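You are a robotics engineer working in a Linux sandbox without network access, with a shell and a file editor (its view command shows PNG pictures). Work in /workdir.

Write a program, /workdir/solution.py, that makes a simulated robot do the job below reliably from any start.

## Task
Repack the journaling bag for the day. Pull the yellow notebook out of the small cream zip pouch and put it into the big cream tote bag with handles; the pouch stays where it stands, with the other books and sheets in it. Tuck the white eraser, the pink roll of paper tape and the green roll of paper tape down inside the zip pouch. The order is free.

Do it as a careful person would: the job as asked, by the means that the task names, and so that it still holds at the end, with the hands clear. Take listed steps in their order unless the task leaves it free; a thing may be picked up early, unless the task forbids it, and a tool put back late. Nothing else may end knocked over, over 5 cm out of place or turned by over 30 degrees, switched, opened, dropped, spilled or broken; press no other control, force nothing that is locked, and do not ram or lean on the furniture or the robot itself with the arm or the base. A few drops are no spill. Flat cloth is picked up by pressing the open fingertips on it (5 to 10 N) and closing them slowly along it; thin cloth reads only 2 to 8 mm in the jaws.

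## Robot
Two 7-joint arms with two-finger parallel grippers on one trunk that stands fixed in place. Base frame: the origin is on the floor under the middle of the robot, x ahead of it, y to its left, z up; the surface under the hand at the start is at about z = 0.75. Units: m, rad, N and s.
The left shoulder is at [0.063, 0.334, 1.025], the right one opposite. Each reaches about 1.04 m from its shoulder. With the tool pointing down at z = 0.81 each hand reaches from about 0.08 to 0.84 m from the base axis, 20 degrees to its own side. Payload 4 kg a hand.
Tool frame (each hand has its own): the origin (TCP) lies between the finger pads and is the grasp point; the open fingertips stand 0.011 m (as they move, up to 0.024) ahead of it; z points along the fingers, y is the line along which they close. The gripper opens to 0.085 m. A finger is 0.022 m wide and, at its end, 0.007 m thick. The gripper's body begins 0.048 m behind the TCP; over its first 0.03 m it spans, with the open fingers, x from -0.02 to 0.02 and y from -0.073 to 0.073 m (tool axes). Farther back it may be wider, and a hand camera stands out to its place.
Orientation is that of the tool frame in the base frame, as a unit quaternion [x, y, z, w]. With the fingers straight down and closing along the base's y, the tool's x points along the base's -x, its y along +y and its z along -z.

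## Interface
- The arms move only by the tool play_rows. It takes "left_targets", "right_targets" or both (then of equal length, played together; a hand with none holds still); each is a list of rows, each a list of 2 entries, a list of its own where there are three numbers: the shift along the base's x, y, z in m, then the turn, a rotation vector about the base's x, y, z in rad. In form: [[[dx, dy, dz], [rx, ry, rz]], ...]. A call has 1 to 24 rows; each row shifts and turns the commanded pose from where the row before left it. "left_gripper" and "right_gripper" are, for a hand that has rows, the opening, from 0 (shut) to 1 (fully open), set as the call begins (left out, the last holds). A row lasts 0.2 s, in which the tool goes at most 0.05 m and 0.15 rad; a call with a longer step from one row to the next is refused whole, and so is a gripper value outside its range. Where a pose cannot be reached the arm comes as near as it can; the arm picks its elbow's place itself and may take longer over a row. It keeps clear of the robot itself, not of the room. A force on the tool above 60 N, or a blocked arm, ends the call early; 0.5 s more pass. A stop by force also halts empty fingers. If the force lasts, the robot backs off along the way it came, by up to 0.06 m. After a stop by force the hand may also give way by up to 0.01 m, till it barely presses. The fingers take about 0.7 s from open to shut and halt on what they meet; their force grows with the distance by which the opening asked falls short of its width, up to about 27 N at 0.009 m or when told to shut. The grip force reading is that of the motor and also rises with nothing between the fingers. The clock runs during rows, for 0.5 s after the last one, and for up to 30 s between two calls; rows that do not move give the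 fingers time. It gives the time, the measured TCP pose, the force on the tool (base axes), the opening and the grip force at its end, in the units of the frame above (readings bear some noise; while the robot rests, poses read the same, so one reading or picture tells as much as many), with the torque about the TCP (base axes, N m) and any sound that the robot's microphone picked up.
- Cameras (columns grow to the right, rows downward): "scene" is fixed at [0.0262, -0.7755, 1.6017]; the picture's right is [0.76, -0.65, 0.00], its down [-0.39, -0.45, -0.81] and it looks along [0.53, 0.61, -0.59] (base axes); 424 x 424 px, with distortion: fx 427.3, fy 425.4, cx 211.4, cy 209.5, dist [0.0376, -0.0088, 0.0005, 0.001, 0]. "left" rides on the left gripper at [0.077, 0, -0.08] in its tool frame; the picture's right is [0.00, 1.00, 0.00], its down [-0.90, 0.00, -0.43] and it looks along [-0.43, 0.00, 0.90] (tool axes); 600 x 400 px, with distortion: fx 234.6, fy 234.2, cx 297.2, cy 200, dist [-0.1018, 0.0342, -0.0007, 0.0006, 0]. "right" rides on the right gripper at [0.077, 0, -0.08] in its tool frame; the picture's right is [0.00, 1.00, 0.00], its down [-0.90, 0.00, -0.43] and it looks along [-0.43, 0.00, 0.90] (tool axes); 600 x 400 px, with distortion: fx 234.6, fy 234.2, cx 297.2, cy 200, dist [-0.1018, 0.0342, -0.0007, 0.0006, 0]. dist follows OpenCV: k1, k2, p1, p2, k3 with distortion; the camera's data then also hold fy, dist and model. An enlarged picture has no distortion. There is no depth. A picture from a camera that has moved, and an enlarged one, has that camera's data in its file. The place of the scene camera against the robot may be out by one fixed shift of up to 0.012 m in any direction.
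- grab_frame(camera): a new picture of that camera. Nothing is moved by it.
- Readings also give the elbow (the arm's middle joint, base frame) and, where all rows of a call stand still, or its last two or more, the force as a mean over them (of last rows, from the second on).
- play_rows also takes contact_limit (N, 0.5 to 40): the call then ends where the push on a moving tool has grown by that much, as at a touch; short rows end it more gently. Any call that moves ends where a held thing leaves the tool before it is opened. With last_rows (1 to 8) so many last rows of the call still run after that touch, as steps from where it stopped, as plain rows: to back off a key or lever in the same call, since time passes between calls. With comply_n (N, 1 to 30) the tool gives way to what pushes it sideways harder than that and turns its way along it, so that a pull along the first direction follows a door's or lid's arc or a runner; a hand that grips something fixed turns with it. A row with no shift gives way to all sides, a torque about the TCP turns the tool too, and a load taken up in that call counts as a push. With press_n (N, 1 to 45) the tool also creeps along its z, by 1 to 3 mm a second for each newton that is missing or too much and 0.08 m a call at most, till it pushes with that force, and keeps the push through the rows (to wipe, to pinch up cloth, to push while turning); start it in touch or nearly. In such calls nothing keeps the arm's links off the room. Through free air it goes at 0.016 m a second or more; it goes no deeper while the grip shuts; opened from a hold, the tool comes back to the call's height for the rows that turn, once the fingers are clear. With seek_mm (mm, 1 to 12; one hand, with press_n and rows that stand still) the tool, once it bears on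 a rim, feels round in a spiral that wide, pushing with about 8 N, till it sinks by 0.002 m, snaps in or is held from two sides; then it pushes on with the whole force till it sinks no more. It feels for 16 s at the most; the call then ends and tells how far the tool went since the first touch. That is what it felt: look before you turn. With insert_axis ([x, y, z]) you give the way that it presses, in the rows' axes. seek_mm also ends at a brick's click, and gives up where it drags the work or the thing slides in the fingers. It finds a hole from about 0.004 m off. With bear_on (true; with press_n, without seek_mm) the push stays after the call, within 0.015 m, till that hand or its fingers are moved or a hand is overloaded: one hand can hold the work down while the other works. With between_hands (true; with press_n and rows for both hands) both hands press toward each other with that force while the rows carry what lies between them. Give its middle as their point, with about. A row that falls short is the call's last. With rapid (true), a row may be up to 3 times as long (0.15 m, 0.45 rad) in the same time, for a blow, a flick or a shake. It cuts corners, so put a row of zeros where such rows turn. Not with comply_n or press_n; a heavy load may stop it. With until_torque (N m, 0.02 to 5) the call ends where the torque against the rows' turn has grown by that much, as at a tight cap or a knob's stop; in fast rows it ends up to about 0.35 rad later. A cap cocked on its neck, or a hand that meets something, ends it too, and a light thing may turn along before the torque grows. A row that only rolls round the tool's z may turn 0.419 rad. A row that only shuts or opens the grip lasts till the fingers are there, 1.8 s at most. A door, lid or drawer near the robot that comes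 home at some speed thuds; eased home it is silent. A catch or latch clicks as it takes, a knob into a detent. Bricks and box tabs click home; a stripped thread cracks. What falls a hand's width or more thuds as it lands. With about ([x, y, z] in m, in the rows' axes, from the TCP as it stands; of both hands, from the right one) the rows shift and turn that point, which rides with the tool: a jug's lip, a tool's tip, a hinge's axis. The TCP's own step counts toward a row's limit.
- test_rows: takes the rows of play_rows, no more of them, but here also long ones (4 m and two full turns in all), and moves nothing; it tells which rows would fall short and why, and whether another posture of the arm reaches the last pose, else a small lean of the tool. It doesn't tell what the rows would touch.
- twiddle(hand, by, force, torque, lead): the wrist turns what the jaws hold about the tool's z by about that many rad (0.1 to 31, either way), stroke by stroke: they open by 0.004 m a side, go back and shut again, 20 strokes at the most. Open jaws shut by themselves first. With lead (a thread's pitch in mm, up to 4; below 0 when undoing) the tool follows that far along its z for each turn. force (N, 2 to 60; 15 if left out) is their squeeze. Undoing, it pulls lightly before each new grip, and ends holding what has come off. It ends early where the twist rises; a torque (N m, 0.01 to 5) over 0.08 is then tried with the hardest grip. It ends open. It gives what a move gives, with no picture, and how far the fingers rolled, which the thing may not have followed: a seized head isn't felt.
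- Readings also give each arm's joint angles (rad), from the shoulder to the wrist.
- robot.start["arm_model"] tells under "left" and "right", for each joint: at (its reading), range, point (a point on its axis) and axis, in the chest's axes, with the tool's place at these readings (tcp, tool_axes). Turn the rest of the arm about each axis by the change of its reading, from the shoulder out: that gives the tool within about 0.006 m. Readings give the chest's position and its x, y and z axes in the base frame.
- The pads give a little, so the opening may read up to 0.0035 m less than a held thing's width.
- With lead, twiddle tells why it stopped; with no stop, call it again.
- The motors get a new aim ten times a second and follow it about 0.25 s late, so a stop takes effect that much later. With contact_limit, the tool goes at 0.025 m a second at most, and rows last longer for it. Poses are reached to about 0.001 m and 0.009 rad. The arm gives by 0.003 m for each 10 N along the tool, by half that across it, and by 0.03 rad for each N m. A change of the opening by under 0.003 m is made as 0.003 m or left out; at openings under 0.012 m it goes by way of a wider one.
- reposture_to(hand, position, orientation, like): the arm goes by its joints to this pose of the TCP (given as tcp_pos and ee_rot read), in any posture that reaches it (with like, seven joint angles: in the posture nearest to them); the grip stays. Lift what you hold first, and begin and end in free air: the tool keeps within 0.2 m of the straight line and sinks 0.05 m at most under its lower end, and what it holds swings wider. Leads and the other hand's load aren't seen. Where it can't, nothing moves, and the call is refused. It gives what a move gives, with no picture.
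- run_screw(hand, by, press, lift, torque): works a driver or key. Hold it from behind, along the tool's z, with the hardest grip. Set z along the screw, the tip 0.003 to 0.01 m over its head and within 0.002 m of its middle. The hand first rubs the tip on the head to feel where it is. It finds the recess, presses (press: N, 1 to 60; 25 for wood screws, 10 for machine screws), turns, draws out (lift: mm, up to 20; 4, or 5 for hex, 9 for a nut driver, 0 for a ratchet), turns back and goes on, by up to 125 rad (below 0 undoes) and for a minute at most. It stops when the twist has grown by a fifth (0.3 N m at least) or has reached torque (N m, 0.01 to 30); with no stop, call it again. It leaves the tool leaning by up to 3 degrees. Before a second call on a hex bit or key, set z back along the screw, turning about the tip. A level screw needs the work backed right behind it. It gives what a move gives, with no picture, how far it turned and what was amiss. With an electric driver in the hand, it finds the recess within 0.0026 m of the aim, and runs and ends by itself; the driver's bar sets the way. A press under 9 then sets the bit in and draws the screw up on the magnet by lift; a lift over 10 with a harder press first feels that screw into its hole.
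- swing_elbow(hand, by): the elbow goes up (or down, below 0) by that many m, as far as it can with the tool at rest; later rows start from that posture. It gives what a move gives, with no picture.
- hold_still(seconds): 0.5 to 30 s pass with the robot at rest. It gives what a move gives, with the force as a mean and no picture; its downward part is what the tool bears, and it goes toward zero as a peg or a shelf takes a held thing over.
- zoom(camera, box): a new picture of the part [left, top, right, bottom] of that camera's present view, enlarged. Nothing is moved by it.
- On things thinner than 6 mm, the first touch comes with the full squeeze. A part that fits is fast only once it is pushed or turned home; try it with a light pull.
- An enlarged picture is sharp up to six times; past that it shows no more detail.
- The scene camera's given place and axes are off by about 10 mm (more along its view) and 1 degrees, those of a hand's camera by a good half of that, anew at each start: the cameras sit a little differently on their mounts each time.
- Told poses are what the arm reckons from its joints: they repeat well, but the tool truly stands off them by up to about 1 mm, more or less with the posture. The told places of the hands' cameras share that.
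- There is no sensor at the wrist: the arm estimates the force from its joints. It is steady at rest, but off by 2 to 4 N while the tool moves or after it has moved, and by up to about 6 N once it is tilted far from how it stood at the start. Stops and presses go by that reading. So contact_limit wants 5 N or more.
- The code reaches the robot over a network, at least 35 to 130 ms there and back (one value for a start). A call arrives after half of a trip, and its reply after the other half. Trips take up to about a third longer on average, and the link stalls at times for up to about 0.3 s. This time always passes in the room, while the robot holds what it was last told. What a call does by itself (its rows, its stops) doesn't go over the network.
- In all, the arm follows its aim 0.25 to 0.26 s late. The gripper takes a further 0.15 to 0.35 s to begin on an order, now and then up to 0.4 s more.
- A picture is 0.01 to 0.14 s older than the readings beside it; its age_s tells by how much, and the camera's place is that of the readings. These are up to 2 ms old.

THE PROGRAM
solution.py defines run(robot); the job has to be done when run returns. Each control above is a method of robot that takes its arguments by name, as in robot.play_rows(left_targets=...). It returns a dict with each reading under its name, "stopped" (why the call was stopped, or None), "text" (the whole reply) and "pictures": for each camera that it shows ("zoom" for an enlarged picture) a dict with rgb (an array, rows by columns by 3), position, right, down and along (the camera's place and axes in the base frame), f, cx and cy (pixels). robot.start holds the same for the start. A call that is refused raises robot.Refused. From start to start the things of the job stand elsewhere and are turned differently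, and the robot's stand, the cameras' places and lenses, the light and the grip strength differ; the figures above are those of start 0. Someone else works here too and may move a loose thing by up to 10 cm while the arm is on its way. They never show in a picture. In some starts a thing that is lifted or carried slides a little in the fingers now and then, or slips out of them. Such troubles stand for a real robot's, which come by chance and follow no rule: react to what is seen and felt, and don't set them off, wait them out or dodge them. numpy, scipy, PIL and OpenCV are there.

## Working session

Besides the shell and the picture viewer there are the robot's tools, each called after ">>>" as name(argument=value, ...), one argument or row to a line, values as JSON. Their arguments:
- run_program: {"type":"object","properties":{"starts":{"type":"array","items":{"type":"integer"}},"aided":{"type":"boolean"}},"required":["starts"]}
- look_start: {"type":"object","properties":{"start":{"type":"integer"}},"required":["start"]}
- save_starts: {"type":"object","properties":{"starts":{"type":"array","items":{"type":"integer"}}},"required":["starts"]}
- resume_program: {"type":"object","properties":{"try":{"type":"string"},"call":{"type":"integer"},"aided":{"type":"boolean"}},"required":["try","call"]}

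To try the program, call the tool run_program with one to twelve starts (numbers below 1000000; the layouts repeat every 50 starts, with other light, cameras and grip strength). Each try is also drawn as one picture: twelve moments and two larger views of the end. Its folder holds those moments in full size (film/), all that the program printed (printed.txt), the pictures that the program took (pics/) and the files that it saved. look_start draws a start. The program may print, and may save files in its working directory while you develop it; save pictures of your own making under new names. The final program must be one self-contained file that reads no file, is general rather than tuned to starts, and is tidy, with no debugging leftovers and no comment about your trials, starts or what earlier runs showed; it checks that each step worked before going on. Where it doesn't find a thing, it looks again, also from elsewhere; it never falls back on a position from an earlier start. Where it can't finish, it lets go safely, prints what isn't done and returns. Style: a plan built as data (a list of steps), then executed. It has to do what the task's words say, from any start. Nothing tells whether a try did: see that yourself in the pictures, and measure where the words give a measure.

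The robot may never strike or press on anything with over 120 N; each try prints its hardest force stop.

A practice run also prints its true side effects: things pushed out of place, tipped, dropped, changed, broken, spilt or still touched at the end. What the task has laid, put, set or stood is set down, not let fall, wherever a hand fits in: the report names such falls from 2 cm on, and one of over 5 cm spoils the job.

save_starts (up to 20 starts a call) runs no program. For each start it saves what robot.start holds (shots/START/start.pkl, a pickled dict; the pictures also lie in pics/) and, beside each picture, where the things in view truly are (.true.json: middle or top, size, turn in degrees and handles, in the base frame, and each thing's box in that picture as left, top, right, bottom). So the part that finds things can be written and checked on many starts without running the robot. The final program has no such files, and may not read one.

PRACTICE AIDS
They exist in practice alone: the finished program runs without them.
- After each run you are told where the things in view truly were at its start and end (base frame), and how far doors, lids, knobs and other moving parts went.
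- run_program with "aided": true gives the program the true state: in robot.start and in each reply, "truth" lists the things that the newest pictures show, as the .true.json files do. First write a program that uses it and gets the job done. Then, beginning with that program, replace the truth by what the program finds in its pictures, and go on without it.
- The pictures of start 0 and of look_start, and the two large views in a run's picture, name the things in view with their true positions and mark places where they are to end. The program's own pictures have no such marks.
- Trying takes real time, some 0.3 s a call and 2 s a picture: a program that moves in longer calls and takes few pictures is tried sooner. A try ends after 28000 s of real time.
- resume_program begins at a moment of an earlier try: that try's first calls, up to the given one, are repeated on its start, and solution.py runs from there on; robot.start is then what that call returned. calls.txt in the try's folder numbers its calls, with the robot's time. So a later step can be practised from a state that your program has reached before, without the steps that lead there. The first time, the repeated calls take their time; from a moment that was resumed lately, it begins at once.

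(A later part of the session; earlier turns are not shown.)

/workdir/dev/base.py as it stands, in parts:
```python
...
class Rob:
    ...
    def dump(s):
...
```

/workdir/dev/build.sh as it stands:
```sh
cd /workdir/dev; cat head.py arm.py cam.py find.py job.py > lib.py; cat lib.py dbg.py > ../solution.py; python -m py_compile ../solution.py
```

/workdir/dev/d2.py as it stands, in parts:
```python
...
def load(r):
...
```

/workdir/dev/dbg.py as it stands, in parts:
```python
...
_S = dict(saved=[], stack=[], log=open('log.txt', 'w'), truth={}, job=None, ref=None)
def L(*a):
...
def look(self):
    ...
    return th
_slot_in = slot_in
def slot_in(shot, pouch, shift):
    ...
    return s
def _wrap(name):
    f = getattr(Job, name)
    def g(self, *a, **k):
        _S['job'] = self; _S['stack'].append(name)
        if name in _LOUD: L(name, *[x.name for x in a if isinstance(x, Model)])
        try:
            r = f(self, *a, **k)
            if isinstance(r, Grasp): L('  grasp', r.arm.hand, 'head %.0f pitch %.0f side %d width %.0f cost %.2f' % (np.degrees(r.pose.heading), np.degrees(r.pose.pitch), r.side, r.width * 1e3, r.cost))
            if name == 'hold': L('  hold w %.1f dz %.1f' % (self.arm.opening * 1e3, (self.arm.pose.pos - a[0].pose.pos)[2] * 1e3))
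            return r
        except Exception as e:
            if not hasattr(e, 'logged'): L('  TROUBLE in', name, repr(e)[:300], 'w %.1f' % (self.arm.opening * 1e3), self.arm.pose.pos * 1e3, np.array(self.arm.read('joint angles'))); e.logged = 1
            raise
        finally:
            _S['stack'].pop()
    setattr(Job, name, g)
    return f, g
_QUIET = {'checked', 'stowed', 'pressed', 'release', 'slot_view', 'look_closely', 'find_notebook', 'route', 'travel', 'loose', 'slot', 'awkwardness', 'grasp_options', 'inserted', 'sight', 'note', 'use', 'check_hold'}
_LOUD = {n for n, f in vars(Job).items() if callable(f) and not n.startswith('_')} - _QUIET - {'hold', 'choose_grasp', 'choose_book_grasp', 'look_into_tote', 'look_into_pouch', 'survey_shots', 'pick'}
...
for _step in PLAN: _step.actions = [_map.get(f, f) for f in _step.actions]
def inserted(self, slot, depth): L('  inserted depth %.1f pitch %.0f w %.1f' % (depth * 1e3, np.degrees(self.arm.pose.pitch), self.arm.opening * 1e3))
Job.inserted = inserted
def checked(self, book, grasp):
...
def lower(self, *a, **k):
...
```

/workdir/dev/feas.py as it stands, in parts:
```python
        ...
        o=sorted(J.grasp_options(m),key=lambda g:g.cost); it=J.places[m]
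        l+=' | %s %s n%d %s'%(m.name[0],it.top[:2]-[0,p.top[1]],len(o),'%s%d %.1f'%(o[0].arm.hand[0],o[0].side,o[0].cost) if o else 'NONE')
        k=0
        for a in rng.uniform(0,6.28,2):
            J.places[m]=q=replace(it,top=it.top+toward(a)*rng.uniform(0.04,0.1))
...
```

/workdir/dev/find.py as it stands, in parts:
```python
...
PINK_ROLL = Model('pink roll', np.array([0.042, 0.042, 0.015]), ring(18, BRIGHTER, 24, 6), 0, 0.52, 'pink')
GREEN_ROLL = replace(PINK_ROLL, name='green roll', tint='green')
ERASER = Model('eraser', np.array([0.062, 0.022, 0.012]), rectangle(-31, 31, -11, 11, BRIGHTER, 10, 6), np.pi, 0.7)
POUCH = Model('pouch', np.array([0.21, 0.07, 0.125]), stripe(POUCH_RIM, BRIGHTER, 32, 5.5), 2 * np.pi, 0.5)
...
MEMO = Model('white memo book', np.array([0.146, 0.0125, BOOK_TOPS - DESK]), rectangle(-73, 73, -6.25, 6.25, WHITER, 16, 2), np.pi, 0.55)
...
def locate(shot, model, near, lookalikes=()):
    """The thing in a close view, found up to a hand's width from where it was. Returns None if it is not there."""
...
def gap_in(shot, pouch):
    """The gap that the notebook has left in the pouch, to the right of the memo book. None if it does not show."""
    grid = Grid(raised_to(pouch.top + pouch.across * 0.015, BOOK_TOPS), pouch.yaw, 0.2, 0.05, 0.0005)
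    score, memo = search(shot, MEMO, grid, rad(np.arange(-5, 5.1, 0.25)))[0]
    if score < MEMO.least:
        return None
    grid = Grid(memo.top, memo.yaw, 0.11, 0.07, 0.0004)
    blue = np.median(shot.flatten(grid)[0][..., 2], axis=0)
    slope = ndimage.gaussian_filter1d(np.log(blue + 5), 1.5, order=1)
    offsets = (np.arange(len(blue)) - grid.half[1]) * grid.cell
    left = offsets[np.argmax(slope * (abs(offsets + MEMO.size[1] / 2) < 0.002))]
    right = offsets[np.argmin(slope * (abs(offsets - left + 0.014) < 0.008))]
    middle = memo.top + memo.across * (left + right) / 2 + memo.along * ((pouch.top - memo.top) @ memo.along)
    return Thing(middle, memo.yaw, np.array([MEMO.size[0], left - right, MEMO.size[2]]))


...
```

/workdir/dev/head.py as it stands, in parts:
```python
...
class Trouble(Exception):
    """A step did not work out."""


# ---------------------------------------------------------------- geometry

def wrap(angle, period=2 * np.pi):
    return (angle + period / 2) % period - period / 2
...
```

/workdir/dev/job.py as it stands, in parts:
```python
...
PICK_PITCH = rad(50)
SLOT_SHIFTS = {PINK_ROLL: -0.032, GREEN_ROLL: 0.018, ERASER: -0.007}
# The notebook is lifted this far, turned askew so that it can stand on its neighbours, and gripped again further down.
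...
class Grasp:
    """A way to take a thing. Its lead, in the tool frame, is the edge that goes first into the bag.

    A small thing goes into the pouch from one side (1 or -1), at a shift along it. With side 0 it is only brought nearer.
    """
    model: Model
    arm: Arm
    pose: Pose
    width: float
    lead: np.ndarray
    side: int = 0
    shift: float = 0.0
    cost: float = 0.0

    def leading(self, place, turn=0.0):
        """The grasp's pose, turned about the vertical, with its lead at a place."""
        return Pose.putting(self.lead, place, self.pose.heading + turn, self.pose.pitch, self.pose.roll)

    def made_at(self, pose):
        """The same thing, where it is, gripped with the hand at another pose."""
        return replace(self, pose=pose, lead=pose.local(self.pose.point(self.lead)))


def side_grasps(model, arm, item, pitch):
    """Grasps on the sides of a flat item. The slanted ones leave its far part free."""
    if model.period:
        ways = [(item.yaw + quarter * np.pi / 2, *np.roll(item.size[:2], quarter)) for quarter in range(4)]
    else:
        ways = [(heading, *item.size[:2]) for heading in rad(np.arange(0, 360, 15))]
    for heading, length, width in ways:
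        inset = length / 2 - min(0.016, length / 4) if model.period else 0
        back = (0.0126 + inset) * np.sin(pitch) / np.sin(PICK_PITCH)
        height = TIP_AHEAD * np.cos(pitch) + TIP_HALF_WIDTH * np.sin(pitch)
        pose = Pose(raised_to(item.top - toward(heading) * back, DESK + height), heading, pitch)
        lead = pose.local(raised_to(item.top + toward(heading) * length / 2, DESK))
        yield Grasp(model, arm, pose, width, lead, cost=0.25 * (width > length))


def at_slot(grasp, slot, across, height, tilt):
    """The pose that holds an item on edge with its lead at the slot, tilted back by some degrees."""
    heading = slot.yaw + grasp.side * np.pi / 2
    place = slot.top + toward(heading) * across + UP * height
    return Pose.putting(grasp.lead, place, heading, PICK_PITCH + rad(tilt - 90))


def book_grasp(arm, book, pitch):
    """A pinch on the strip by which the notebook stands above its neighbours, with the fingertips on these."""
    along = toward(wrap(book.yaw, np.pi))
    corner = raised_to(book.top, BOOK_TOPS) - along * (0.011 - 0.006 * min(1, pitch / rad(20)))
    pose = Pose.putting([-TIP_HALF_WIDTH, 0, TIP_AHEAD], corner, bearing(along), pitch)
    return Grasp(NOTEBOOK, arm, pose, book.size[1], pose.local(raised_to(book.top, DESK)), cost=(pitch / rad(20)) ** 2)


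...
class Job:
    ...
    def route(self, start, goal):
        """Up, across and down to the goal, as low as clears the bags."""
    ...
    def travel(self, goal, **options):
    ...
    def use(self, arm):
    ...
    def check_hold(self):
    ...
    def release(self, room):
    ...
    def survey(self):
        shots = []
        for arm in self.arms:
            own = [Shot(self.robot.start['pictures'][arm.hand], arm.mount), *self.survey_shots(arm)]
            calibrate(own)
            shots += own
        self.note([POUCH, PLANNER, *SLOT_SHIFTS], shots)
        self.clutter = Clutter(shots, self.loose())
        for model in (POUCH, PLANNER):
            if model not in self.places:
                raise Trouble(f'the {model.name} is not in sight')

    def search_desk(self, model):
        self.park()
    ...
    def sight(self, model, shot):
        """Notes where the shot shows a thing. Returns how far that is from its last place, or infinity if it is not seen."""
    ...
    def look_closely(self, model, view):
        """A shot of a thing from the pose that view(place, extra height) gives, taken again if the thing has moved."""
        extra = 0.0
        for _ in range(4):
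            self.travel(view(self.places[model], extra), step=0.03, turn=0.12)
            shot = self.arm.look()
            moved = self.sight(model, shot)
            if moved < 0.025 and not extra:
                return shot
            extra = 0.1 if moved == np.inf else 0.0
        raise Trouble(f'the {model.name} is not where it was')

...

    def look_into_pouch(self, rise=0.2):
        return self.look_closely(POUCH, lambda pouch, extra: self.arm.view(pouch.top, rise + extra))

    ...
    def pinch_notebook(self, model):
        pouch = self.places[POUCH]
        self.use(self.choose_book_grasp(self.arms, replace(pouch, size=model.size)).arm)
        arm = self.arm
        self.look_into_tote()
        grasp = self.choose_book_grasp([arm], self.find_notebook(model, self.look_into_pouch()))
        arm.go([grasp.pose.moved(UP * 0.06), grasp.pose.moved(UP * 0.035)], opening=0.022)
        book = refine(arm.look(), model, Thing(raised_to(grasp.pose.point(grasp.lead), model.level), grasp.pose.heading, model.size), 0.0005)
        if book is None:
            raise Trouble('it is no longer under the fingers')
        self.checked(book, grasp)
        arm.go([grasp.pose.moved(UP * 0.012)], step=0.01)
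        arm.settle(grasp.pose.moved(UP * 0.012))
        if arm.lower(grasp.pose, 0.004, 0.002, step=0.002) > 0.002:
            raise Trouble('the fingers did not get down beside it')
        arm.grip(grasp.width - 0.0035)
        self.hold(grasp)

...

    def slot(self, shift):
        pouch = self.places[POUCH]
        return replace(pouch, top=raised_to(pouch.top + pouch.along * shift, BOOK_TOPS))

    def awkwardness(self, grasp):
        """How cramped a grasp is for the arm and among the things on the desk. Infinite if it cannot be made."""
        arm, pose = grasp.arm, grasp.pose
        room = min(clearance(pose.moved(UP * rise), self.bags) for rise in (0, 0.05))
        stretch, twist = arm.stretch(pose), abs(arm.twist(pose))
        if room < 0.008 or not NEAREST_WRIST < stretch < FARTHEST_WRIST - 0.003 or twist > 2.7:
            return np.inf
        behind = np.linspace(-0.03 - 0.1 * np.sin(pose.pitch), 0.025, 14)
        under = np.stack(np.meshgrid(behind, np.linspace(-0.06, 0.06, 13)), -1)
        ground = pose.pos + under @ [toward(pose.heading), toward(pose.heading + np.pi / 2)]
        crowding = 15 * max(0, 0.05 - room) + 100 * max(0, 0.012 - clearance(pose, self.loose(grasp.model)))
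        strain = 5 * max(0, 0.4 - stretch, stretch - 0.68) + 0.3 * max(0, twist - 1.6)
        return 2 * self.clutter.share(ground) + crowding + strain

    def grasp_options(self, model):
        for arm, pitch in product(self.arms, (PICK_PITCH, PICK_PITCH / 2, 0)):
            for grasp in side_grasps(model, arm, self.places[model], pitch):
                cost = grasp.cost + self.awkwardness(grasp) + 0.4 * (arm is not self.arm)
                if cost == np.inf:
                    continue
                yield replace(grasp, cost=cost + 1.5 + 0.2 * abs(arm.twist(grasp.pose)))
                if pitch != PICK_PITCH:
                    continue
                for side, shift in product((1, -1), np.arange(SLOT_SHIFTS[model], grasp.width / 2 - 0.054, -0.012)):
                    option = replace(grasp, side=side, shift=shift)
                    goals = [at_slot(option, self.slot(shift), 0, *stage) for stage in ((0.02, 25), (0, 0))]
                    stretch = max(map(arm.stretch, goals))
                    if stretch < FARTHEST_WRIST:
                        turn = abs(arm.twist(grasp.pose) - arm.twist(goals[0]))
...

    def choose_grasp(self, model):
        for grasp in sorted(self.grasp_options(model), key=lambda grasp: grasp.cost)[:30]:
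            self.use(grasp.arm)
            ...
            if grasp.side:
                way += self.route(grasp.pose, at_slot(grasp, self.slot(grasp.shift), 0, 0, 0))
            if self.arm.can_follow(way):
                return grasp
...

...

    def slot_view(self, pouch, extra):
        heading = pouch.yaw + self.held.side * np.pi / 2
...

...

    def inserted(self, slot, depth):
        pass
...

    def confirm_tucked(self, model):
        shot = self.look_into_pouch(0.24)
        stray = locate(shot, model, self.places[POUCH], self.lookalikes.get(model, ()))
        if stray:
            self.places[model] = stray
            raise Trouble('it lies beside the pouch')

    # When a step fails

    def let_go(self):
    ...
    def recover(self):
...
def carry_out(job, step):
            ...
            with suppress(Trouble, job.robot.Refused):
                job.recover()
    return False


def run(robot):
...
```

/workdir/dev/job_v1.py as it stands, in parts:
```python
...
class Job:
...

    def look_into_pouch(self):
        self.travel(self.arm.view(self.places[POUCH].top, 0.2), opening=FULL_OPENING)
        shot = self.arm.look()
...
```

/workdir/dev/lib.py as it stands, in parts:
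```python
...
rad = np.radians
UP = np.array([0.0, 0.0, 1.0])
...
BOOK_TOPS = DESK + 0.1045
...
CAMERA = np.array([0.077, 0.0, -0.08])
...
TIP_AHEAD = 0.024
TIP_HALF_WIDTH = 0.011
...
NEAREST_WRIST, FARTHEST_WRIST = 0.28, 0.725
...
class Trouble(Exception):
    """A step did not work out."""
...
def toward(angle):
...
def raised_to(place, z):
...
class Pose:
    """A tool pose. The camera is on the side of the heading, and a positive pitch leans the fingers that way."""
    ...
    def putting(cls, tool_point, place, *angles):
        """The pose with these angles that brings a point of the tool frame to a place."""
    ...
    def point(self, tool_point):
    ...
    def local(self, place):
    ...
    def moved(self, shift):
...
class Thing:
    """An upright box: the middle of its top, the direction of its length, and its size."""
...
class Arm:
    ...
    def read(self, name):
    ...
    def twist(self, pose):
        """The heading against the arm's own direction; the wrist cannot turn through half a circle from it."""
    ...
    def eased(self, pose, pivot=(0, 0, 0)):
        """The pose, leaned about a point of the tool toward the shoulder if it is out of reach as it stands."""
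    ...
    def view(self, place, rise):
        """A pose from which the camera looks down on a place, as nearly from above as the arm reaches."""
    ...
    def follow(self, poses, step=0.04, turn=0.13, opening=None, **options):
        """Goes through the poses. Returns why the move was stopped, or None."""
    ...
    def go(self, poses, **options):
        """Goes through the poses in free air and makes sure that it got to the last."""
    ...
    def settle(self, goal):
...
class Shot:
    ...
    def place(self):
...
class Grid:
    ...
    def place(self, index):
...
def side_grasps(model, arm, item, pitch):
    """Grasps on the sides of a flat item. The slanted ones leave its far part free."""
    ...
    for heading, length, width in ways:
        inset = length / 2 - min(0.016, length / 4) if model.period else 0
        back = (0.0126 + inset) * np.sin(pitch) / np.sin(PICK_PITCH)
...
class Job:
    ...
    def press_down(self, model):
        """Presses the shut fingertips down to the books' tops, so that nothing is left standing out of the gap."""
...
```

View /workdir/v/a.png

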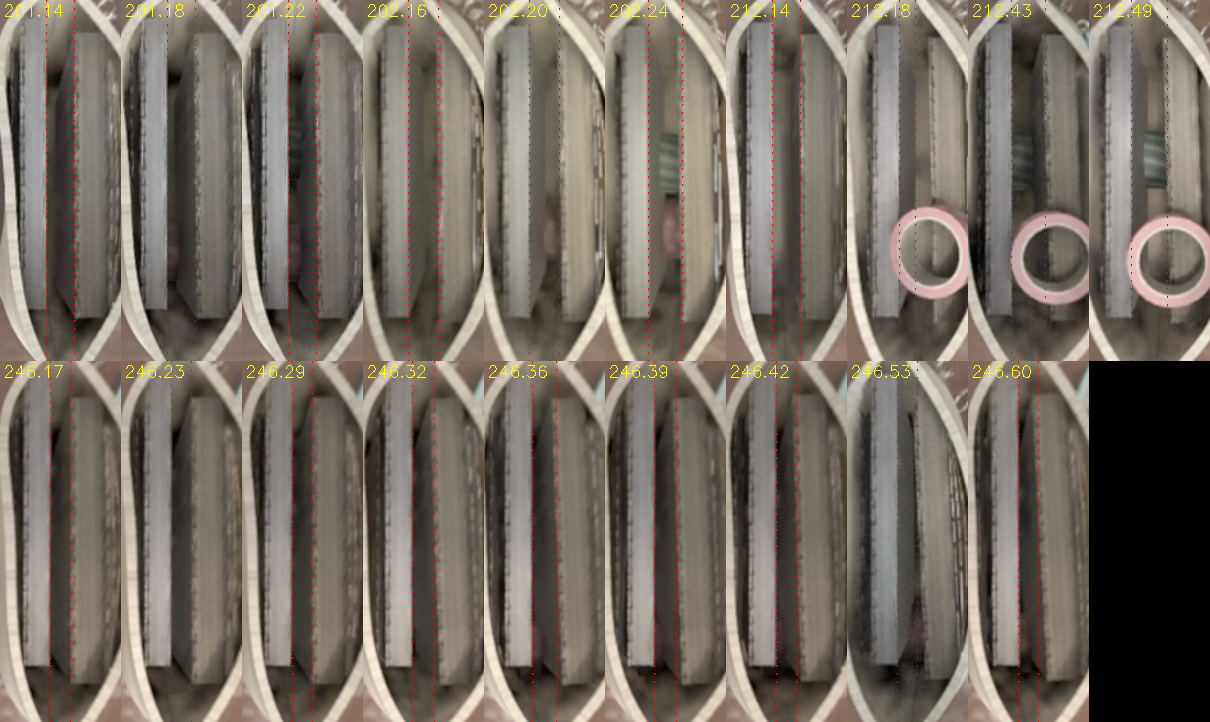

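```bash
cd /workdir/dev; sed -i 's/abs(offsets - left + 0.014) < 0.008/abs(offsets - left + 0.015) < 0.0058/' find.py; python - <<'E'
f=open('job.py').read()
def rep(a,b):
    global f
    assert f.count(a)==1,(a,f.count(a)); f=f.replace(a,b)
def span(a,b,new):
    global f
    i=f.index(a); j=f.index(b,i); f=f[:i]+new+f[j:]
rep("SLOT_SHIFTS = {PINK_ROLL: -0.032, GREEN_ROLL: 0.018, ERASER: -0.007}","SLOT_SHIFTS = {ERASER: -0.042, PINK_ROLL: -0.01, GREEN_ROLL: 0.028}")
rep('''    A small thing goes into the pouch from one side (1 or -1), at a shift along it. With side 0 it is only brought nearer.
''','''    A small thing goes into the pouch from one side (1 or -1), at a shift along it and a tilt in degrees.
    With side 0 it is only laid down in a better place.
''')
rep('''    shift: float = 0.0
    cost''','''    shift: float = 0.0
    tilt: float = 0.0
    cost''')
rep("yield Grasp(model, arm, pose, width, lead, cost=0.25 * (width > length))","yield Grasp(model, arm, pose, width, lead)")
span("def at_slot(","def book_grasp",'''def in_gap(grasp, gap, tilt, depth):
    """The pose that holds an item on edge, tilted back by some degrees, in the middle of the gap and so deep in it."""
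    heading = gap.yaw + grasp.side * np.pi / 2
    across = (depth * np.tan(rad(tilt)) - grasp.model.size[2] * np.cos(rad(tilt))) / 2
    return Pose.putting(grasp.lead, gap.top + toward(heading) * across - UP * depth, heading, PICK_PITCH + rad(tilt - 90))


def way_into_gap(grasp, gap):
    """Poses that drive the item's lower edge between the books like a wedge, and then stand it upright there."""
    wedged = in_gap(grasp, gap, grasp.tilt, grasp.model.size[2] * np.sin(rad(grasp.tilt)) + 0.002)
    upright = in_gap(grasp, gap, 4, 0)
    free = min(upright.point([TIP_HALF_WIDTH, 0, TIP_AHEAD])[2] - BOOK_TOPS, 0.022)
    over = wedged.moved(UP * (BOOK_TOPS + 0.004 - wedged.point(grasp.lead)[2]))
    return [over, wedged, in_gap(grasp, gap, 22, 0.011), in_gap(grasp, gap, 10, 0.0105), in_gap(grasp, gap, 4, free)]


''')
rep("if arm.lower(grasp.pose, 0.004, 0.002, step=0.002) > 0.002:","if arm.lower(grasp.pose, 0.0005, 0.002, step=0.002) > 0.002:")
span("    def slot(self, shift):","    def awkwardness",'''    def gap(self, shift):
        gap = self.places.get(MEMO, self.places[POUCH])
        return replace(gap, top=raised_to(gap.top + gap.along * shift, BOOK_TOPS))

''')
span("                if pitch != PICK_PITCH:","    def choose_grasp",'''                if pitch == PICK_PITCH and grasp.width <= model.size[1]:
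                    yield from self.tuck_options(replace(grasp, cost=cost))

    def tuck_options(self, grasp):
        arm, best = grasp.arm, SLOT_SHIFTS[grasp.model]
        for side, shift, tilt in product((1, -1), np.arange(best, -0.045, -0.02), (45, 40, 35)):
            option = replace(grasp, side=side, shift=shift, tilt=tilt)
            goals = [in_gap(option, self.gap(shift), tilt, 0).moved(UP * 0.01), in_gap(option, self.gap(shift), 0, 0)]
            stretch = max(map(arm.stretch, goals))
            if stretch < FARTHEST_WRIST:
                turn = abs(arm.twist(grasp.pose) - arm.twist(goals[0]))
                strain = 0.2 * turn + 5 * max(0, stretch - 0.68)
                yield replace(option, cost=grasp.cost + strain + 15 * (best - shift) + 0.06 * (45 - tilt))

''')
rep("way += self.route(grasp.pose, at_slot(grasp, self.slot(grasp.shift), 0, 0, 0))",
    "into = way_into_gap(grasp, self.gap(grasp.shift))\n                way += self.route(grasp.pose, into[0]) + into[-1:]")
span("    def slot_view(","    def inserted",'''    def look_at_gap(self):
        """Finds the gap between the books, with the thing to be tucked in the hand."""
        arm = self.arm
        for rise, aside in ((0.17, 0.015), (0.22, 0.02), (0.16, 0.005)):
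            pouch = self.places[POUCH]
            heading = pouch.yaw + self.held.side * np.pi / 2
            pose = Pose.putting(CAMERA, pouch.top + UP * rise + toward(heading) * aside, heading)
            self.travel(arm.eased(pose, pose.local(pouch.top)), step=0.03, turn=0.12)
            self.check_hold()
            shot = arm.look()
            gap = gap_in(shot, pouch)
            if gap:
                self.places[MEMO] = gap
                return self.gap(self.held.shift)
            self.sight(POUCH, shot)
        raise Trouble('the gap between the books does not show')

    def wedge(self, gap):
        """Works the held thing into the gap, sawing a little if it sticks. Returns whether it stands in there."""
        arm, grasp = self.arm, self.held
        over, wedged, *upright = way_into_gap(grasp, gap)

        def depth():
            return BOOK_TOPS - arm.pose.point(grasp.lead)[2]

        arm.go([arm.eased(over.moved(UP * 0.03), grasp.lead), over], step=0.02, turn=0.1)
        arm.settle(over)
        for stroke in (0, 0.004, -0.004, 0.004):
            arm.follow([wedged.moved(gap.along * stroke)], step=0.003, contact_limit=7)
            self.inserted(gap, depth())
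            if depth() < 0.0015 or not self.holding:
                break
            if arm.pose.pos[2] < wedged.pos[2] + 0.002:
                arm.follow(upright, step=0.003, turn=0.06, contact_limit=7)
                self.inserted(gap, depth())
                return depth() > 0.007 and arm.pose.pitch < PICK_PITCH - rad(72)
        return False

    def tuck(self, model):
        arm = self.arm
        for _ in range(3):
            if self.wedge(self.look_at_gap()):
                break
            self.check_hold()
            arm.go([arm.pose.moved(UP * 0.03)], step=0.008)
        else:
            raise Trouble('it does not go in between the books')
        self.tucked = self.gap(self.held.shift)
        self.release(0.008)
        del self.places[model]
        arm.go([arm.pose.moved(UP * 0.05)], step=0.015)

''')
span("    def confirm_tucked","    # When a step fails",'''    def confirm_tucked(self, model):
        pouch = self.places[POUCH]
        self.travel(self.arm.view(pouch.top, 0.24))
        stray = locate(self.arm.look(), model, pouch, self.lookalikes.get(model, ()))
        if stray:
            self.places[model] = stray
            raise Trouble('it lies beside the pouch')

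''')
rep('''    def look_into_pouch(self, rise=0.2):
        return self.look_closely(POUCH, lambda pouch, extra: self.arm.view(pouch.top, rise + extra))''','''    def look_into_pouch(self):
        return self.look_closely(POUCH, lambda pouch, extra: self.arm.view(pouch.top, 0.2 + extra))''')
rep("            if moved < 0.025 and not extra:","            if moved < 0.025 and (not extra or attempt == 3):")
rep('''        extra = 0.0
        for _ in range(4):''','''        extra = 0.0
        for attempt in range(4):''')
rep("    for _ in range(4):\n        try:","    for _ in range(6):\n        try:")
open('job.py','w').write(f)
d=open('dbg.py').read()
a=d.index("_slot_in = slot_in"); b=d.index("def _wrap")
d=d[:a]+'''_gap_in = gap_in
def gap_in(shot, pouch):
    s = _gap_in(shot, pouch)
    L('  gap', s and 'centre %.1f width %.1f yaw %.1f' % ((s.top - pouch.top) @ pouch.across * 1e3, s.size[1] * 1e3, np.degrees(s.yaw)))
    return s
'''+d[b:]
d=d.replace("'slot_view', ","'gap', 'tuck_options', ").replace("side %d width %.0f cost %.2f' % (np.degrees(r.pose.heading), np.degrees(r.pose.pitch), r.side, r.width * 1e3, r.cost)","side %d width %.0f tilt %d shift %.0f cost %.2f' % (np.degrees(r.pose.heading), np.degrees(r.pose.pitch), r.side, r.width * 1e3, r.tilt, r.shift * 1e3, r.cost)")
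d=d.replace("self.arm.opening * 1e3))\nJob.inserted","self.arm.opening * 1e3), self.arm.read('wrist_force'))\nJob.inserted")
open('dbg.py','w').write(d)
g=open('feas.py').read()
g=g.replace("'%s%d %.1f'%(o[0].arm.hand[0],o[0].side,o[0].cost)","'%s%d t%d s%.0f %.1f'%(o[0].arm.hand[0],o[0].side,o[0].tilt,o[0].shift*1e3,o[0].cost)").replace("it.top[:2]-[0,p.top[1]],len(o)","(it.top[:2]).round(2),len(o)").replace("rng.uniform(0,6.28,2)","[]")
open('feas.py','w').write(g)
E
sh build.sh; time python feas.py
```

```text
 0 py -0.46 r c0.0 | e [ 0.3  -0.22] n13 l0 t0 s0 1.9 x0 | p [ 0.45 -0.07] n321 r-1 t45 s-10 0.0 x0 | g [ 0.48 -0.38] n323 r-1 t45 s28 0.1 x0
 1 py -0.01 l c2.7 | e [ 0.51 -0.12] n16 l0 t0 s0 1.5 x0 | p [0.56 0.3 ] n73 l0 t0 s0 1.5 x0 | g [0.61 0.18] n78 l0 t0 s0 1.5 x0
 2 py -0.26 r c0.8 | e [ 0.23 -0.09] n15 l0 t0 s0 1.9 x0 | p [0.47 0.17] n261 r-1 t45 s-10 0.1 x0 | g [0.79 0.12] n4 l0 t0 s0 2.2 x0
 3 py -0.20 r c1.2 | e [ 0.49 -0.06] n16 r0 t0 s0 1.6 x0 | p [ 0.59 -0.08] n136 r-1 t45 s-10 0.1 x0 | g [0.42 0.08] n420 r-1 t45 s28 0.1 x0
 4 py -0.06 l c0.6 | e [0.48 0.13] n23 r-1 t45 s-42 1.0 x0 | p [0.46 0.36] n136 r-1 t45 s-10 0.8 x0 | g [0.66 0.13] n132 r-1 t45 s8 1.2 x0
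 5 py -0.06 l c0.6 | e [ 0.35 -0.16] n23 r-1 t45 s-42 1.0 x0 | p [0.44 0.15] n200 r-1 t45 s-10 0.7 x0 | g [ 0.53 -0.09] n92 r-1 t45 s8 1.8 x0
 6 py -0.20 r c1.2 | e [ 0.63 -0.11] n8 r-1 t45 s-42 0.2 x0 | p [0.71 0.18] n154 r-1 t45 s-10 0.3 x0 | g [0.4  0.23] n333 r-1 t45 s28 0.2 x0
 7 py -0.15 r c2.2 | e [ 0.22 -0.15] n15 r-1 t45 s-42 0.3 x0 | p [0.52 0.29] n127 r-1 t45 s-10 0.2 x0 | g [0.32 0.1 ] n300 r-1 t45 s28 0.2 x0
 8 py -0.06 l c0.6 | e [0.32 0.01] n18 l1 t35 s-42 0.9 x0 | p [0.77 0.33] n32 l1 t35 s-30 1.6 x0 | g [ 0.64 -0.16] n112 r-1 t45 s8 1.5 x0
 9 py -0.35 r c0.1 | e [ 0.42 -0.37] n19 r1 t45 s-42 0.8 x0 | p [ 0.72 -0.24] n77 r-1 t45 s-10 0.4 x0 | g [ 0.69 -0.16] n244 r-1 t45 s28 0.1 x0
10 py -0.15 r c2.2 | e [0.46 0.04] n23 r-1 t45 s-42 0.1 x0 | p [0.8  0.24] n11 l0 t0 s0 2.1 x0 | g [0.7  0.09] n123 r-1 t45 s28 0.3 x0
11 py -0.15 r c5.6 | e [ 0.58 -0.08] n9 r-1 t45 s-42 0.2 x0 | p [0.71 0.18] n109 r-1 t45 s-10 0.4 x0 | g [0.63 0.15] n156 r-1 t45 s-12 1.0 x0
12 py -0.47 r c4.3 | e [ 0.33 -0.23] n16 r0 t0 s0 1.9 x0 | p [ 0.6  -0.31] n113 r1 t45 s-30 0.7 x0 | g [ 0.5  -0.08] n162 r1 t45 s-32 1.1 x0
13 py 0.14 l c0.0 | e [0.31 0.5 ] n15 l-1 t45 s-42 0.4 x0 | p [0.65 0.53] n207 l1 t45 s-10 0.1 x0 | g [0.51 0.53] n392 l1 t45 s28 0.1 x0
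14 py -0.35 r c0.1 | e [ 0.38 -0.1 ] n16 r0 t0 s0 1.5 x0 | p [ 0.78 -0.03] n30 r-1 t45 s-10 0.7 x0 | g [ 0.63 -0.14] n311 r-1 t45 s28 0.0 x0
15 py -0.26 r c0.8 | e [ 0.38 -0.37] n11 l0 t0 s0 1.9 x0 | p [0.57 0.19] n213 r-1 t45 s-10 0.2 x0 | g [ 0.67 -0.11] n206 r-1 t45 s28 0.1 x0
16 py -0.35 r c0.1 | e [ 0.47 -0.35] n17 r-1 t45 s-42 0.6 x0 | p [0.32 0.08] n325 r-1 t45 s-10 0.0 x0 | g [ 0.49 -0.19] n388 r-1 t45 s28 0.0 x0
17 py -0.26 r c0.8 | e [0.46 0.13] n22 r-1 t45 s-42 0.1 x0 | p [0.56 0.26] n182 r1 t45 s-10 0.2 x0 | g [0.53 0.02] n406 r-1 t45 s28 0.1 x0
18 py -0.26 r c0.8 | e [ 0.34 -0.2 ] n17 l0 t0 s0 2.0 x0 | p [ 0.6  -0.03] n204 r-1 t45 s-10 0.1 x0 | g [ 0.73 -0.14] n102 r-1 t45 s28 0.5 x0
19 py -0.06 l c0.6 | e [0.24 0.06] n17 l1 t35 s-42 0.9 x0 | p [0.55 0.32] n136 r-1 t45 s-10 0.8 x0 | g [0.69 0.21] n152 r-1 t45 s8 1.2 x0
20 py -0.06 l c0.6 | e [ 0.43 -0.15] n16 l1 t35 s-42 0.9 x0 | p [0.45 0.2 ] n189 r-1 t45 s-10 0.7 x0 | g [0.55 0.23] n210 r-1 t45 s8 1.1 x0
21 py -0.06 l c0.6 | e [0.28 0.02] n21 l1 t35 s-42 1.1 x0 | p [0.5  0.43] n109 r-1 t45 s-10 0.9 x0 | g [0.64 0.22] n192 r-1 t45 s8 1.2 x0
22 py -0.15 r c2.2 | e [ 0.61 -0.05] n4 r0 t0 s0 2.1 x0 | p [0.7  0.01] n82 r-1 t45 s-10 0.2 x0 | g [0.51 0.14] n262 r-1 t45 s28 0.2 x0
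23 py -0.10 l c1.2 | e [ 0.31 -0.12] n15 l0 t0 s0 1.5 x0 | p [0.64 0.23] n125 r-1 t45 s-10 0.7 x0 | g [0.53 0.17] n235 r-1 t45 s28 0.7 x0
24 py -0.06 l c0.6 | e [0.53 0.09] n21 l1 t35 s-42 1.4 x0 | p [0.78 0.29] n10 l1 t35 s-30 2.0 x0 | g [0.67 0.06] n75 r-1 t45 s8 1.4 x0
25 py -0.26 r c0.8 | e [ 0.41 -0.24] n15 r0 t0 s0 1.8 x0 | p [0.5  0.24] n200 r-1 t45 s-10 0.1 x0 | g [ 0.42 -0.01] n497 r-1 t45 s28 0.1 x0
26 py -0.06 l c0.6 | e [0.26 0.11] n23 r-1 t45 s-42 0.7 x0 | p [0.37 0.33] n142 r-1 t45 s-10 0.8 x0 | g [ 0.32 -0.02] n280 r-1 t45 s8 1.0 x0
27 py -0.20 r c1.2 | e [ 0.36 -0.02] n36 r1 t45 s-42 0.6 x0 | p [0.52 0.15] n263 r-1 t45 s-10 0.1 x0 | g [ 0.58 -0.12] n82 r-1 t45 s28 0.4 x0
28 py -0.26 r c0.8 | e [ 0.47 -0.17] n29 r-1 t45 s-42 0.1 x0 | p [0.7  0.16] n159 r-1 t45 s-10 0.2 x0 | g [ 0.45 -0.03] n473 r-1 t45 s28 0.1 x0
29 py -0.10 l c1.2 | e [ 0.48 -0.14] n17 r-1 t45 s-42 1.4 x0 | p [0.4  0.24] n176 r-1 t45 s-10 0.6 x0 | g [0.36 0.12] n311 r-1 t45 s28 0.7 x0
30 py -0.06 l c0.6 | e [ 0.52 -0.06] n8 l1 t35 s-42 1.2 x0 | p [0.67 0.12] n100 r-1 t45 s-10 0.8 x0 | g [0.49 0.02] n221 r-1 t45 s8 1.0 x0
31 py 0.24 l c0.1 | e [0.29 0.15] n16 l0 t0 s0 1.9 x0 | p [0.46 0.32] n212 l-1 t45 s-10 0.0 x0 | g [0.32 0.5 ] n389 l1 t45 s28 0.1 x0
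32 py -0.26 r c0.8 | e [ 0.46 -0.19] n30 r-1 t45 s-42 0.5 x0 | p [0.49 0.22] n246 r1 t45 s-10 0.1 x0 | g [ 0.7  -0.06] n200 r-1 t45 s28 0.1 x0
33 py 0.14 l c0.0 | e [0.27 0.2 ] n19 l-1 t45 s-42 0.7 x0 | p [0.53 0.7 ] n222 l1 t45 s-10 0.1 x0 | g [0.43 0.22] n393 l1 t45 s28 0.1 x0
34 py -0.15 r c2.2 | e [ 0.4  -0.15] n16 r0 t0 s0 1.5 x0 | p [0.7  0.02] n88 r-1 t45 s-10 0.2 x0 | g [0.77 0.03] n14 r-1 t45 s28 0.9 x0
35 py -0.15 r c2.2 | e [0.54 0.16] n21 r-1 t45 s-42 0.4 x0 | p [0.83 0.24] n7 l0 t0 s0 2.2 x0 | g [0.62 0.16] n197 r-1 t45 s28 0.3 x0
36 py -0.46 r c0.0 | e [ 0.27 -0.46] n5 r0 t0 s0 2.0 x0 | p [ 0.44 -0.09] n308 r1 t45 s-10 0.0 x0 | g [ 0.73 -0.21] n212 r1 t45 s28 0.4 x0
37 py -0.15 r c2.2 | e [ 0.4  -0.11] n24 r-1 t45 s-42 0.5 x0 | p [0.55 0.35] n113 r-1 t45 s-10 0.3 x0 | g [0.5  0.13] n263 r-1 t45 s28 0.2 x0
38 py -0.15 r c2.2 | e [0.39 0.01] n16 r0 t0 s0 1.5 x0 | p [0.45 0.17] n188 r-1 t45 s-10 0.1 x0 | g [0.77 0.19] n20 r-1 t45 s28 1.0 x0
39 py -0.06 l c0.6 | e [ 0.43 -0.05] n22 r-1 t45 s-42 0.7 x0 | p [0.38 0.39] n121 r-1 t45 s-10 0.8 x0 | g [0.46 0.28] n201 r-1 t45 s8 1.1 x0
40 py -0.26 r c0.8 | e [0.25 0.04] n30 r1 t45 s-42 0.1 x0 | p [0.47 0.26] n195 r1 t45 s-10 0.1 x0 | g [ 0.55 -0.  ] n362 r-1 t45 s28 0.1 x0
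41 py -0.06 l c0.6 | e [0.35 0.02] n18 l1 t35 s-42 0.9 x0 | p [0.49 0.22] n188 r-1 t45 s-10 0.7 x0 | g [0.68 0.15] n118 r-1 t45 s8 1.2 x0
42 py -0.10 l c1.2 | e [0.64 0.26] n15 r-1 t45 s-42 1.0 x0 | p [0.56 0.42] n91 r-1 t45 s-10 0.8 x0 | g [0.5 0. ] n229 r-1 t45 s28 0.7 x0
43 py -0.04 l c0.0 | e [0.63 0.38] n13 l1 t45 s-42 1.4 x0 | p [0.56 0.35] n193 l1 t45 s-10 0.1 x0 | g [0.63 0.51] n211 l1 t45 s28 0.3 x0
44 py -0.34 r c0.0 | e [ 0.55 -0.12] n22 r-1 t45 s-42 0.8 x0 | p [0.72 0.04] n4 l0 t0 s0 2.3 x0 | g [0.47 0.08] n427 r-1 t45 s28 0.0 x0
45 py -0.26 r c0.8 | e [ 0.45 -0.34] n18 r1 t45 s-42 0.6 x0 | p [0.44 0.18] n257 r-1 t45 s-10 0.1 x0 | g [0.47 0.1 ] n432 r-1 t45 s28 0.1 x0
46 py -0.06 l c0.6 | e [0.64 0.04] n3 l0 t0 s0 3.2 x0 | p [0.72 0.02] n4 l1 t35 s-30 3.1 x0 | g [ 0.53 -0.08] n98 r-1 t45 s8 1.7 x0
47 py -0.06 l c0.6 | e [0.37 0.18] n24 r-1 t45 s-42 1.2 x0 | p [0.24 0.26] n161 r-1 t45 s-10 0.7 x0 | g [0.51 0.06] n228 r-1 t45 s8 1.0 x0
48 py -0.15 r c2.2 | e [ 0.39 -0.15] n21 r-1 t45 s-42 0.4 x0 | p [0.52 0.29] n134 r-1 t45 s-10 0.2 x0 | g [0.41 0.21] n255 r-1 t45 s28 0.2 x0
49 py -0.26 r c0.8 | e [ 0.4  -0.27] n23 r-1 t45 s-42 0.3 x0 | p [0.35 0.18] n286 r-1 t45 s-10 0.1 x0 | g [ 0.3  -0.04] n402 r-1 t45 s28 0.1 x0
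0 0
real	0m33.525s
user	0m32.942s
sys	0m0.171s
```

```bash
cd /workdir/dev; python - <<'E'
f=open('job.py').read()
def rep(a,b):
    global f
    assert f.count(a)==1,(a,f.count(a)); f=f.replace(a,b)
rep("SLOT_SHIFTS = {ERASER: -0.042, PINK_ROLL: -0.01, GREEN_ROLL: 0.028}","SLOT_SHIFTS = {PINK_ROLL: -0.022, GREEN_ROLL: 0.022, ERASER: 0.0}")
rep("inset = length / 2 - min(0.016, length / 4) if model.period else 0","inset = min(0.015, 0.4 * length) if model.period else 0")
rep("yield Grasp(model, arm, pose, width, lead)","yield Grasp(model, arm, pose, width, lead, cost=0.4 * (width > length))")
rep("if pitch == PICK_PITCH and grasp.width <= model.size[1]:","if pitch == PICK_PITCH:")
rep("np.arange(best, -0.045, -0.02), (45, 40, 35)):","np.arange(best, grasp.width / 2 - 0.056, -0.011), (45, 40, 35, 30)):")
rep("15 * (best - shift) + 0.06 * (45 - tilt)","10 * (best - shift) + 0.005 * (45 - tilt) ** 2")
open('job.py','w').write(f)
E
sh build.sh; time python feas.py | grep -E "t0|t3|NONE"
cat > x7.py <<'E'
def run(robot):
    job = Job(robot); _S['job'] = job; arm = job.arm
    arm.asked = 0.03
    lead = next(side_grasps(PINK_ROLL, arm, Thing(np.array([0.5, 0, PINK_ROLL.level]), 0, PINK_ROLL.size), PICK_PITCH)).lead
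    job.held = Grasp(PINK_ROLL, arm, arm.pose, 0.042, lead, 1, -0.022, TILT)
    arm.mount[:] = MOUNT
    job.places[POUCH] = Thing(np.array([0.671, -0.057, 0.875]), rad(-7.6), POUCH.size)
    job.places[PINK_ROLL] = Thing(np.array([0.5, 0.1, 0.765]), 0, PINK_ROLL.size)
    try:
        job.tuck(PINK_ROLL); job.press_down(PINK_ROLL); job.confirm_tucked(PINK_ROLL)
    except Trouble as t: print(t)
    pickle.dump(_S['saved'], open('saved.pkl', 'wb'))
    print(open('log.txt').read())
E
python - <<'E'
from d2 import *
S=load('/workdir/runs/029_start246'); print(repr(list(map(float,S[17].mount))), S[17].hand)
open('x7h.py','w').write('TILT=30\nMOUNT=%r\n'%list(map(float,S[17].mount)))
E
cat lib.py dbg.py x7h.py x7.py > ../solution.py
```

```text
 1 py -0.01 l c2.7 | p [0.56 0.3 ] n114 r-1 t35 s-33 1.5 x0 | g [0.61 0.18] n105 l0 t0 s0 1.5 x0 | e [ 0.51 -0.12] n21 l0 t0 s0 1.8 x0
 2 py -0.26 r c0.8 | p [0.47 0.17] n313 r1 t45 s-22 0.1 x0 | g [0.79 0.12] n4 l0 t0 s0 2.2 x0 | e [ 0.23 -0.09] n63 r-1 t45 s0 0.6 x0
10 py -0.15 r c2.2 | p [0.8  0.24] n11 l0 t0 s0 2.1 x0 | g [0.7  0.09] n195 r-1 t45 s22 0.3 x0 | e [0.46 0.04] n69 r-1 t45 s0 0.2 x0
30 py -0.06 l c0.6 | p [0.67 0.12] n150 r-1 t45 s-22 0.8 x0 | g [0.49 0.02] n409 r-1 t40 s22 0.8 x0 | e [ 0.52 -0.06] n43 l1 t35 s-33 1.4 x0
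35 py -0.15 r c2.2 | p [0.83 0.24] n7 l0 t0 s0 2.2 x0 | g [0.62 0.16] n317 r-1 t45 s22 0.3 x0 | e [0.54 0.16] n50 r-1 t45 s0 0.4 x0
44 py -0.34 r c0.0 | p [0.72 0.04] n4 l0 t0 s0 2.3 x0 | g [0.47 0.08] n739 r-1 t45 s22 0.0 x0 | e [ 0.55 -0.12] n80 r-1 t45 s0 0.5 x0
46 py -0.06 l c0.6 | p [0.72 0.02] n12 l1 t40 s-33 2.5 x0 | g [ 0.53 -0.08] n210 l1 t40 s-33 1.3 x0 | e [0.64 0.04] n6 l1 t35 s-22 3.4 x0
[0.001824755203747936, -0.001889105388414435, 0.006696053571840768, 0.0021708123684465713, -0.0017624847352888371, 0.00612593342428152] left
real	0m46.971s
user	0m46.339s
sys	0m0.109s
```

>>> resume_program(
  try="029_start246",
  call=148,
  aided=true,
)

```text
start 246: the program ran to its end; ended at 339 s after 18 calls; force stops 0; side effects: none; picture: runs/033_start246/film.png
truly, at the start (base frame, m): yellow notebook middle [0.677, -0.056, 0.808], turned 82.0 degrees; canvas tote bag middle [0.968, 0.124, 0.834]; eraser middle [0.644, 0.039, 0.756], turned 165.0 degrees; canvas zip pouch middle [0.671, -0.055, 0.808]; washi tape roll middle [0.528, -0.081, 0.757], turned -37.0 degrees; washi tape roll middle [0.72, 0.018, 0.757], turned 84.0 degrees
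truly, at the end (base frame, m): yellow notebook middle [0.917, 0.138, 0.808], turned -180.0 degrees; canvas tote bag middle [0.967, 0.124, 0.834]; eraser middle [0.644, 0.039, 0.756], turned 165.0 degrees; canvas zip pouch middle [0.674, -0.056, 0.808]; washi tape roll middle [0.648, -0.051, 0.772], turned 169.0 degrees; washi tape roll middle [0.72, 0.018, 0.757], turned 84.0 degrees; pouch zip slider middle [0.767, -0.068, 0.874], turned 167.0 degrees; zip pull middle [0.764, -0.078, 0.868], turned to 25.0 degrees (shut 0.0, open 25.0); key ring middle [0.763, -0.087, 0.852], turned to -19.2 degrees (shut 0.0, open 120.0); sticker sheet middle [0.664, -0.081, 0.807], its own corners [[0.607, -0.073, 0.751], [0.722, -0.09, 0.751], [0.722, -0.088, 0.862], [0.607, -0.071, 0.862]], 9% lying open; kraft card middle [0.668, -0.084, 0.807], its own corners [[0.623, -0.077, 0.751], [0.713, -0.09, 0.751], [0.712, -0.089, 0.863], [0.624, -0.077, 0.863]], 12% lying open; sticker sheet middle [0.665, -0.079, 0.805], its own corners [[0.604, -0.071, 0.751], [0.725, -0.088, 0.751], [0.725, -0.087, 0.859], [0.604, -0.07, 0.859]], 8% lying open; grey notebook cover middle [0.673, -0.063, 0.803], turned to 0.0 degrees (shut 0.0, open 180.0); white memo book cover middle [0.687, -0.038, 0.804], turned to -0.0 degrees (shut 0.0, open 180.0); white memo book middle [0.686, -0.044, 0.803], turned -99.0 degrees; grey notebook middle [0.672, -0.071, 0.802], turned 83.0 degrees
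truly, parts that move: zip pull turns from 0 (shut) to 25 (open) degrees: 25 at the start, 25 to 25 on the way, 25 at the end; key ring turns from 0 (shut) to 120 (open) degrees: -21 at the start, -21 to -19.2 on the way, -19.2 at the end; grey notebook cover turns from 0 (shut) to 180 (open) degrees: 0 at the start, 0 to 0 on the way, 0 at the end; lobster clasp turns from 0 (shut) to 110 (open) degrees: -12.4 at the start, -12.4 to -12.4 on the way, -12.4 at the end; white memo book cover turns from 0 (shut) to 180 (open) degrees: -0 at the start, -0 to -0 on the way, -0 at the end; black sticker album cover turns from 0 (shut) to 180 (open) degrees: -0 at the start, -0 to -0 on the way, -0 at the end
 310.9 tuck pink roll
 310.9 look_at_gap
 312.8   look 0 look_at_gap left w 41.7 inhand [0. 0. 0.] tilt 55 yaw -166.0
 312.8   gap centre 1.9 width 10.0 yaw -8.3
 312.8 wedge
 317.1   inserted depth 6.9 pitch -10 w 41.7 [1.0, -0.9, 3.5]
 318.1   inserted depth 12.4 pitch -10 w 41.7 [1.4, 0.3, -1.3]
 320.6   inserted depth 8.7 pitch -36 w 41.2 [0.2, -0.8, -0.1]
 323.7 press_down pink roll
 329.7   lower -0.8 [0.4, -0.6, 0.5]
 329.7   pressed -0.8
 333.4 confirm_tucked pink roll
 339.1   look 1 confirm_tucked left w 85.1 
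 339.1   locate pink roll None true [0.648, -0.051, 0.772]
```

```bash
cd /workdir/dev; python - <<'E'
f=open('job.py').read()
def rep(a,b):
    global f
    assert f.count(a)==1,(a,f.count(a)); f=f.replace(a,b)
rep('''        if model not in self.places:
            raise Trouble(f'the {model.name} is not in sight')

    def sight''','''        if model not in self.places:
            raise Lost(f'the {model.name} is nowhere on the desk')

    def sight''')
rep('''                job.recover()
    return False''','''                job.recover()
            if isinstance(trouble, Lost):
                break
    return False''')
open('job.py','w').write(f)
f=open('head.py').read()
rep('''    """A step did not work out."""
''','''    """A step did not work out."""


class Lost(Trouble):
    """A thing is not to be found, so that trying again is of no use."""
''')
open('head.py','w').write(f)
E
sh build.sh; nproc
```

```text
2
```

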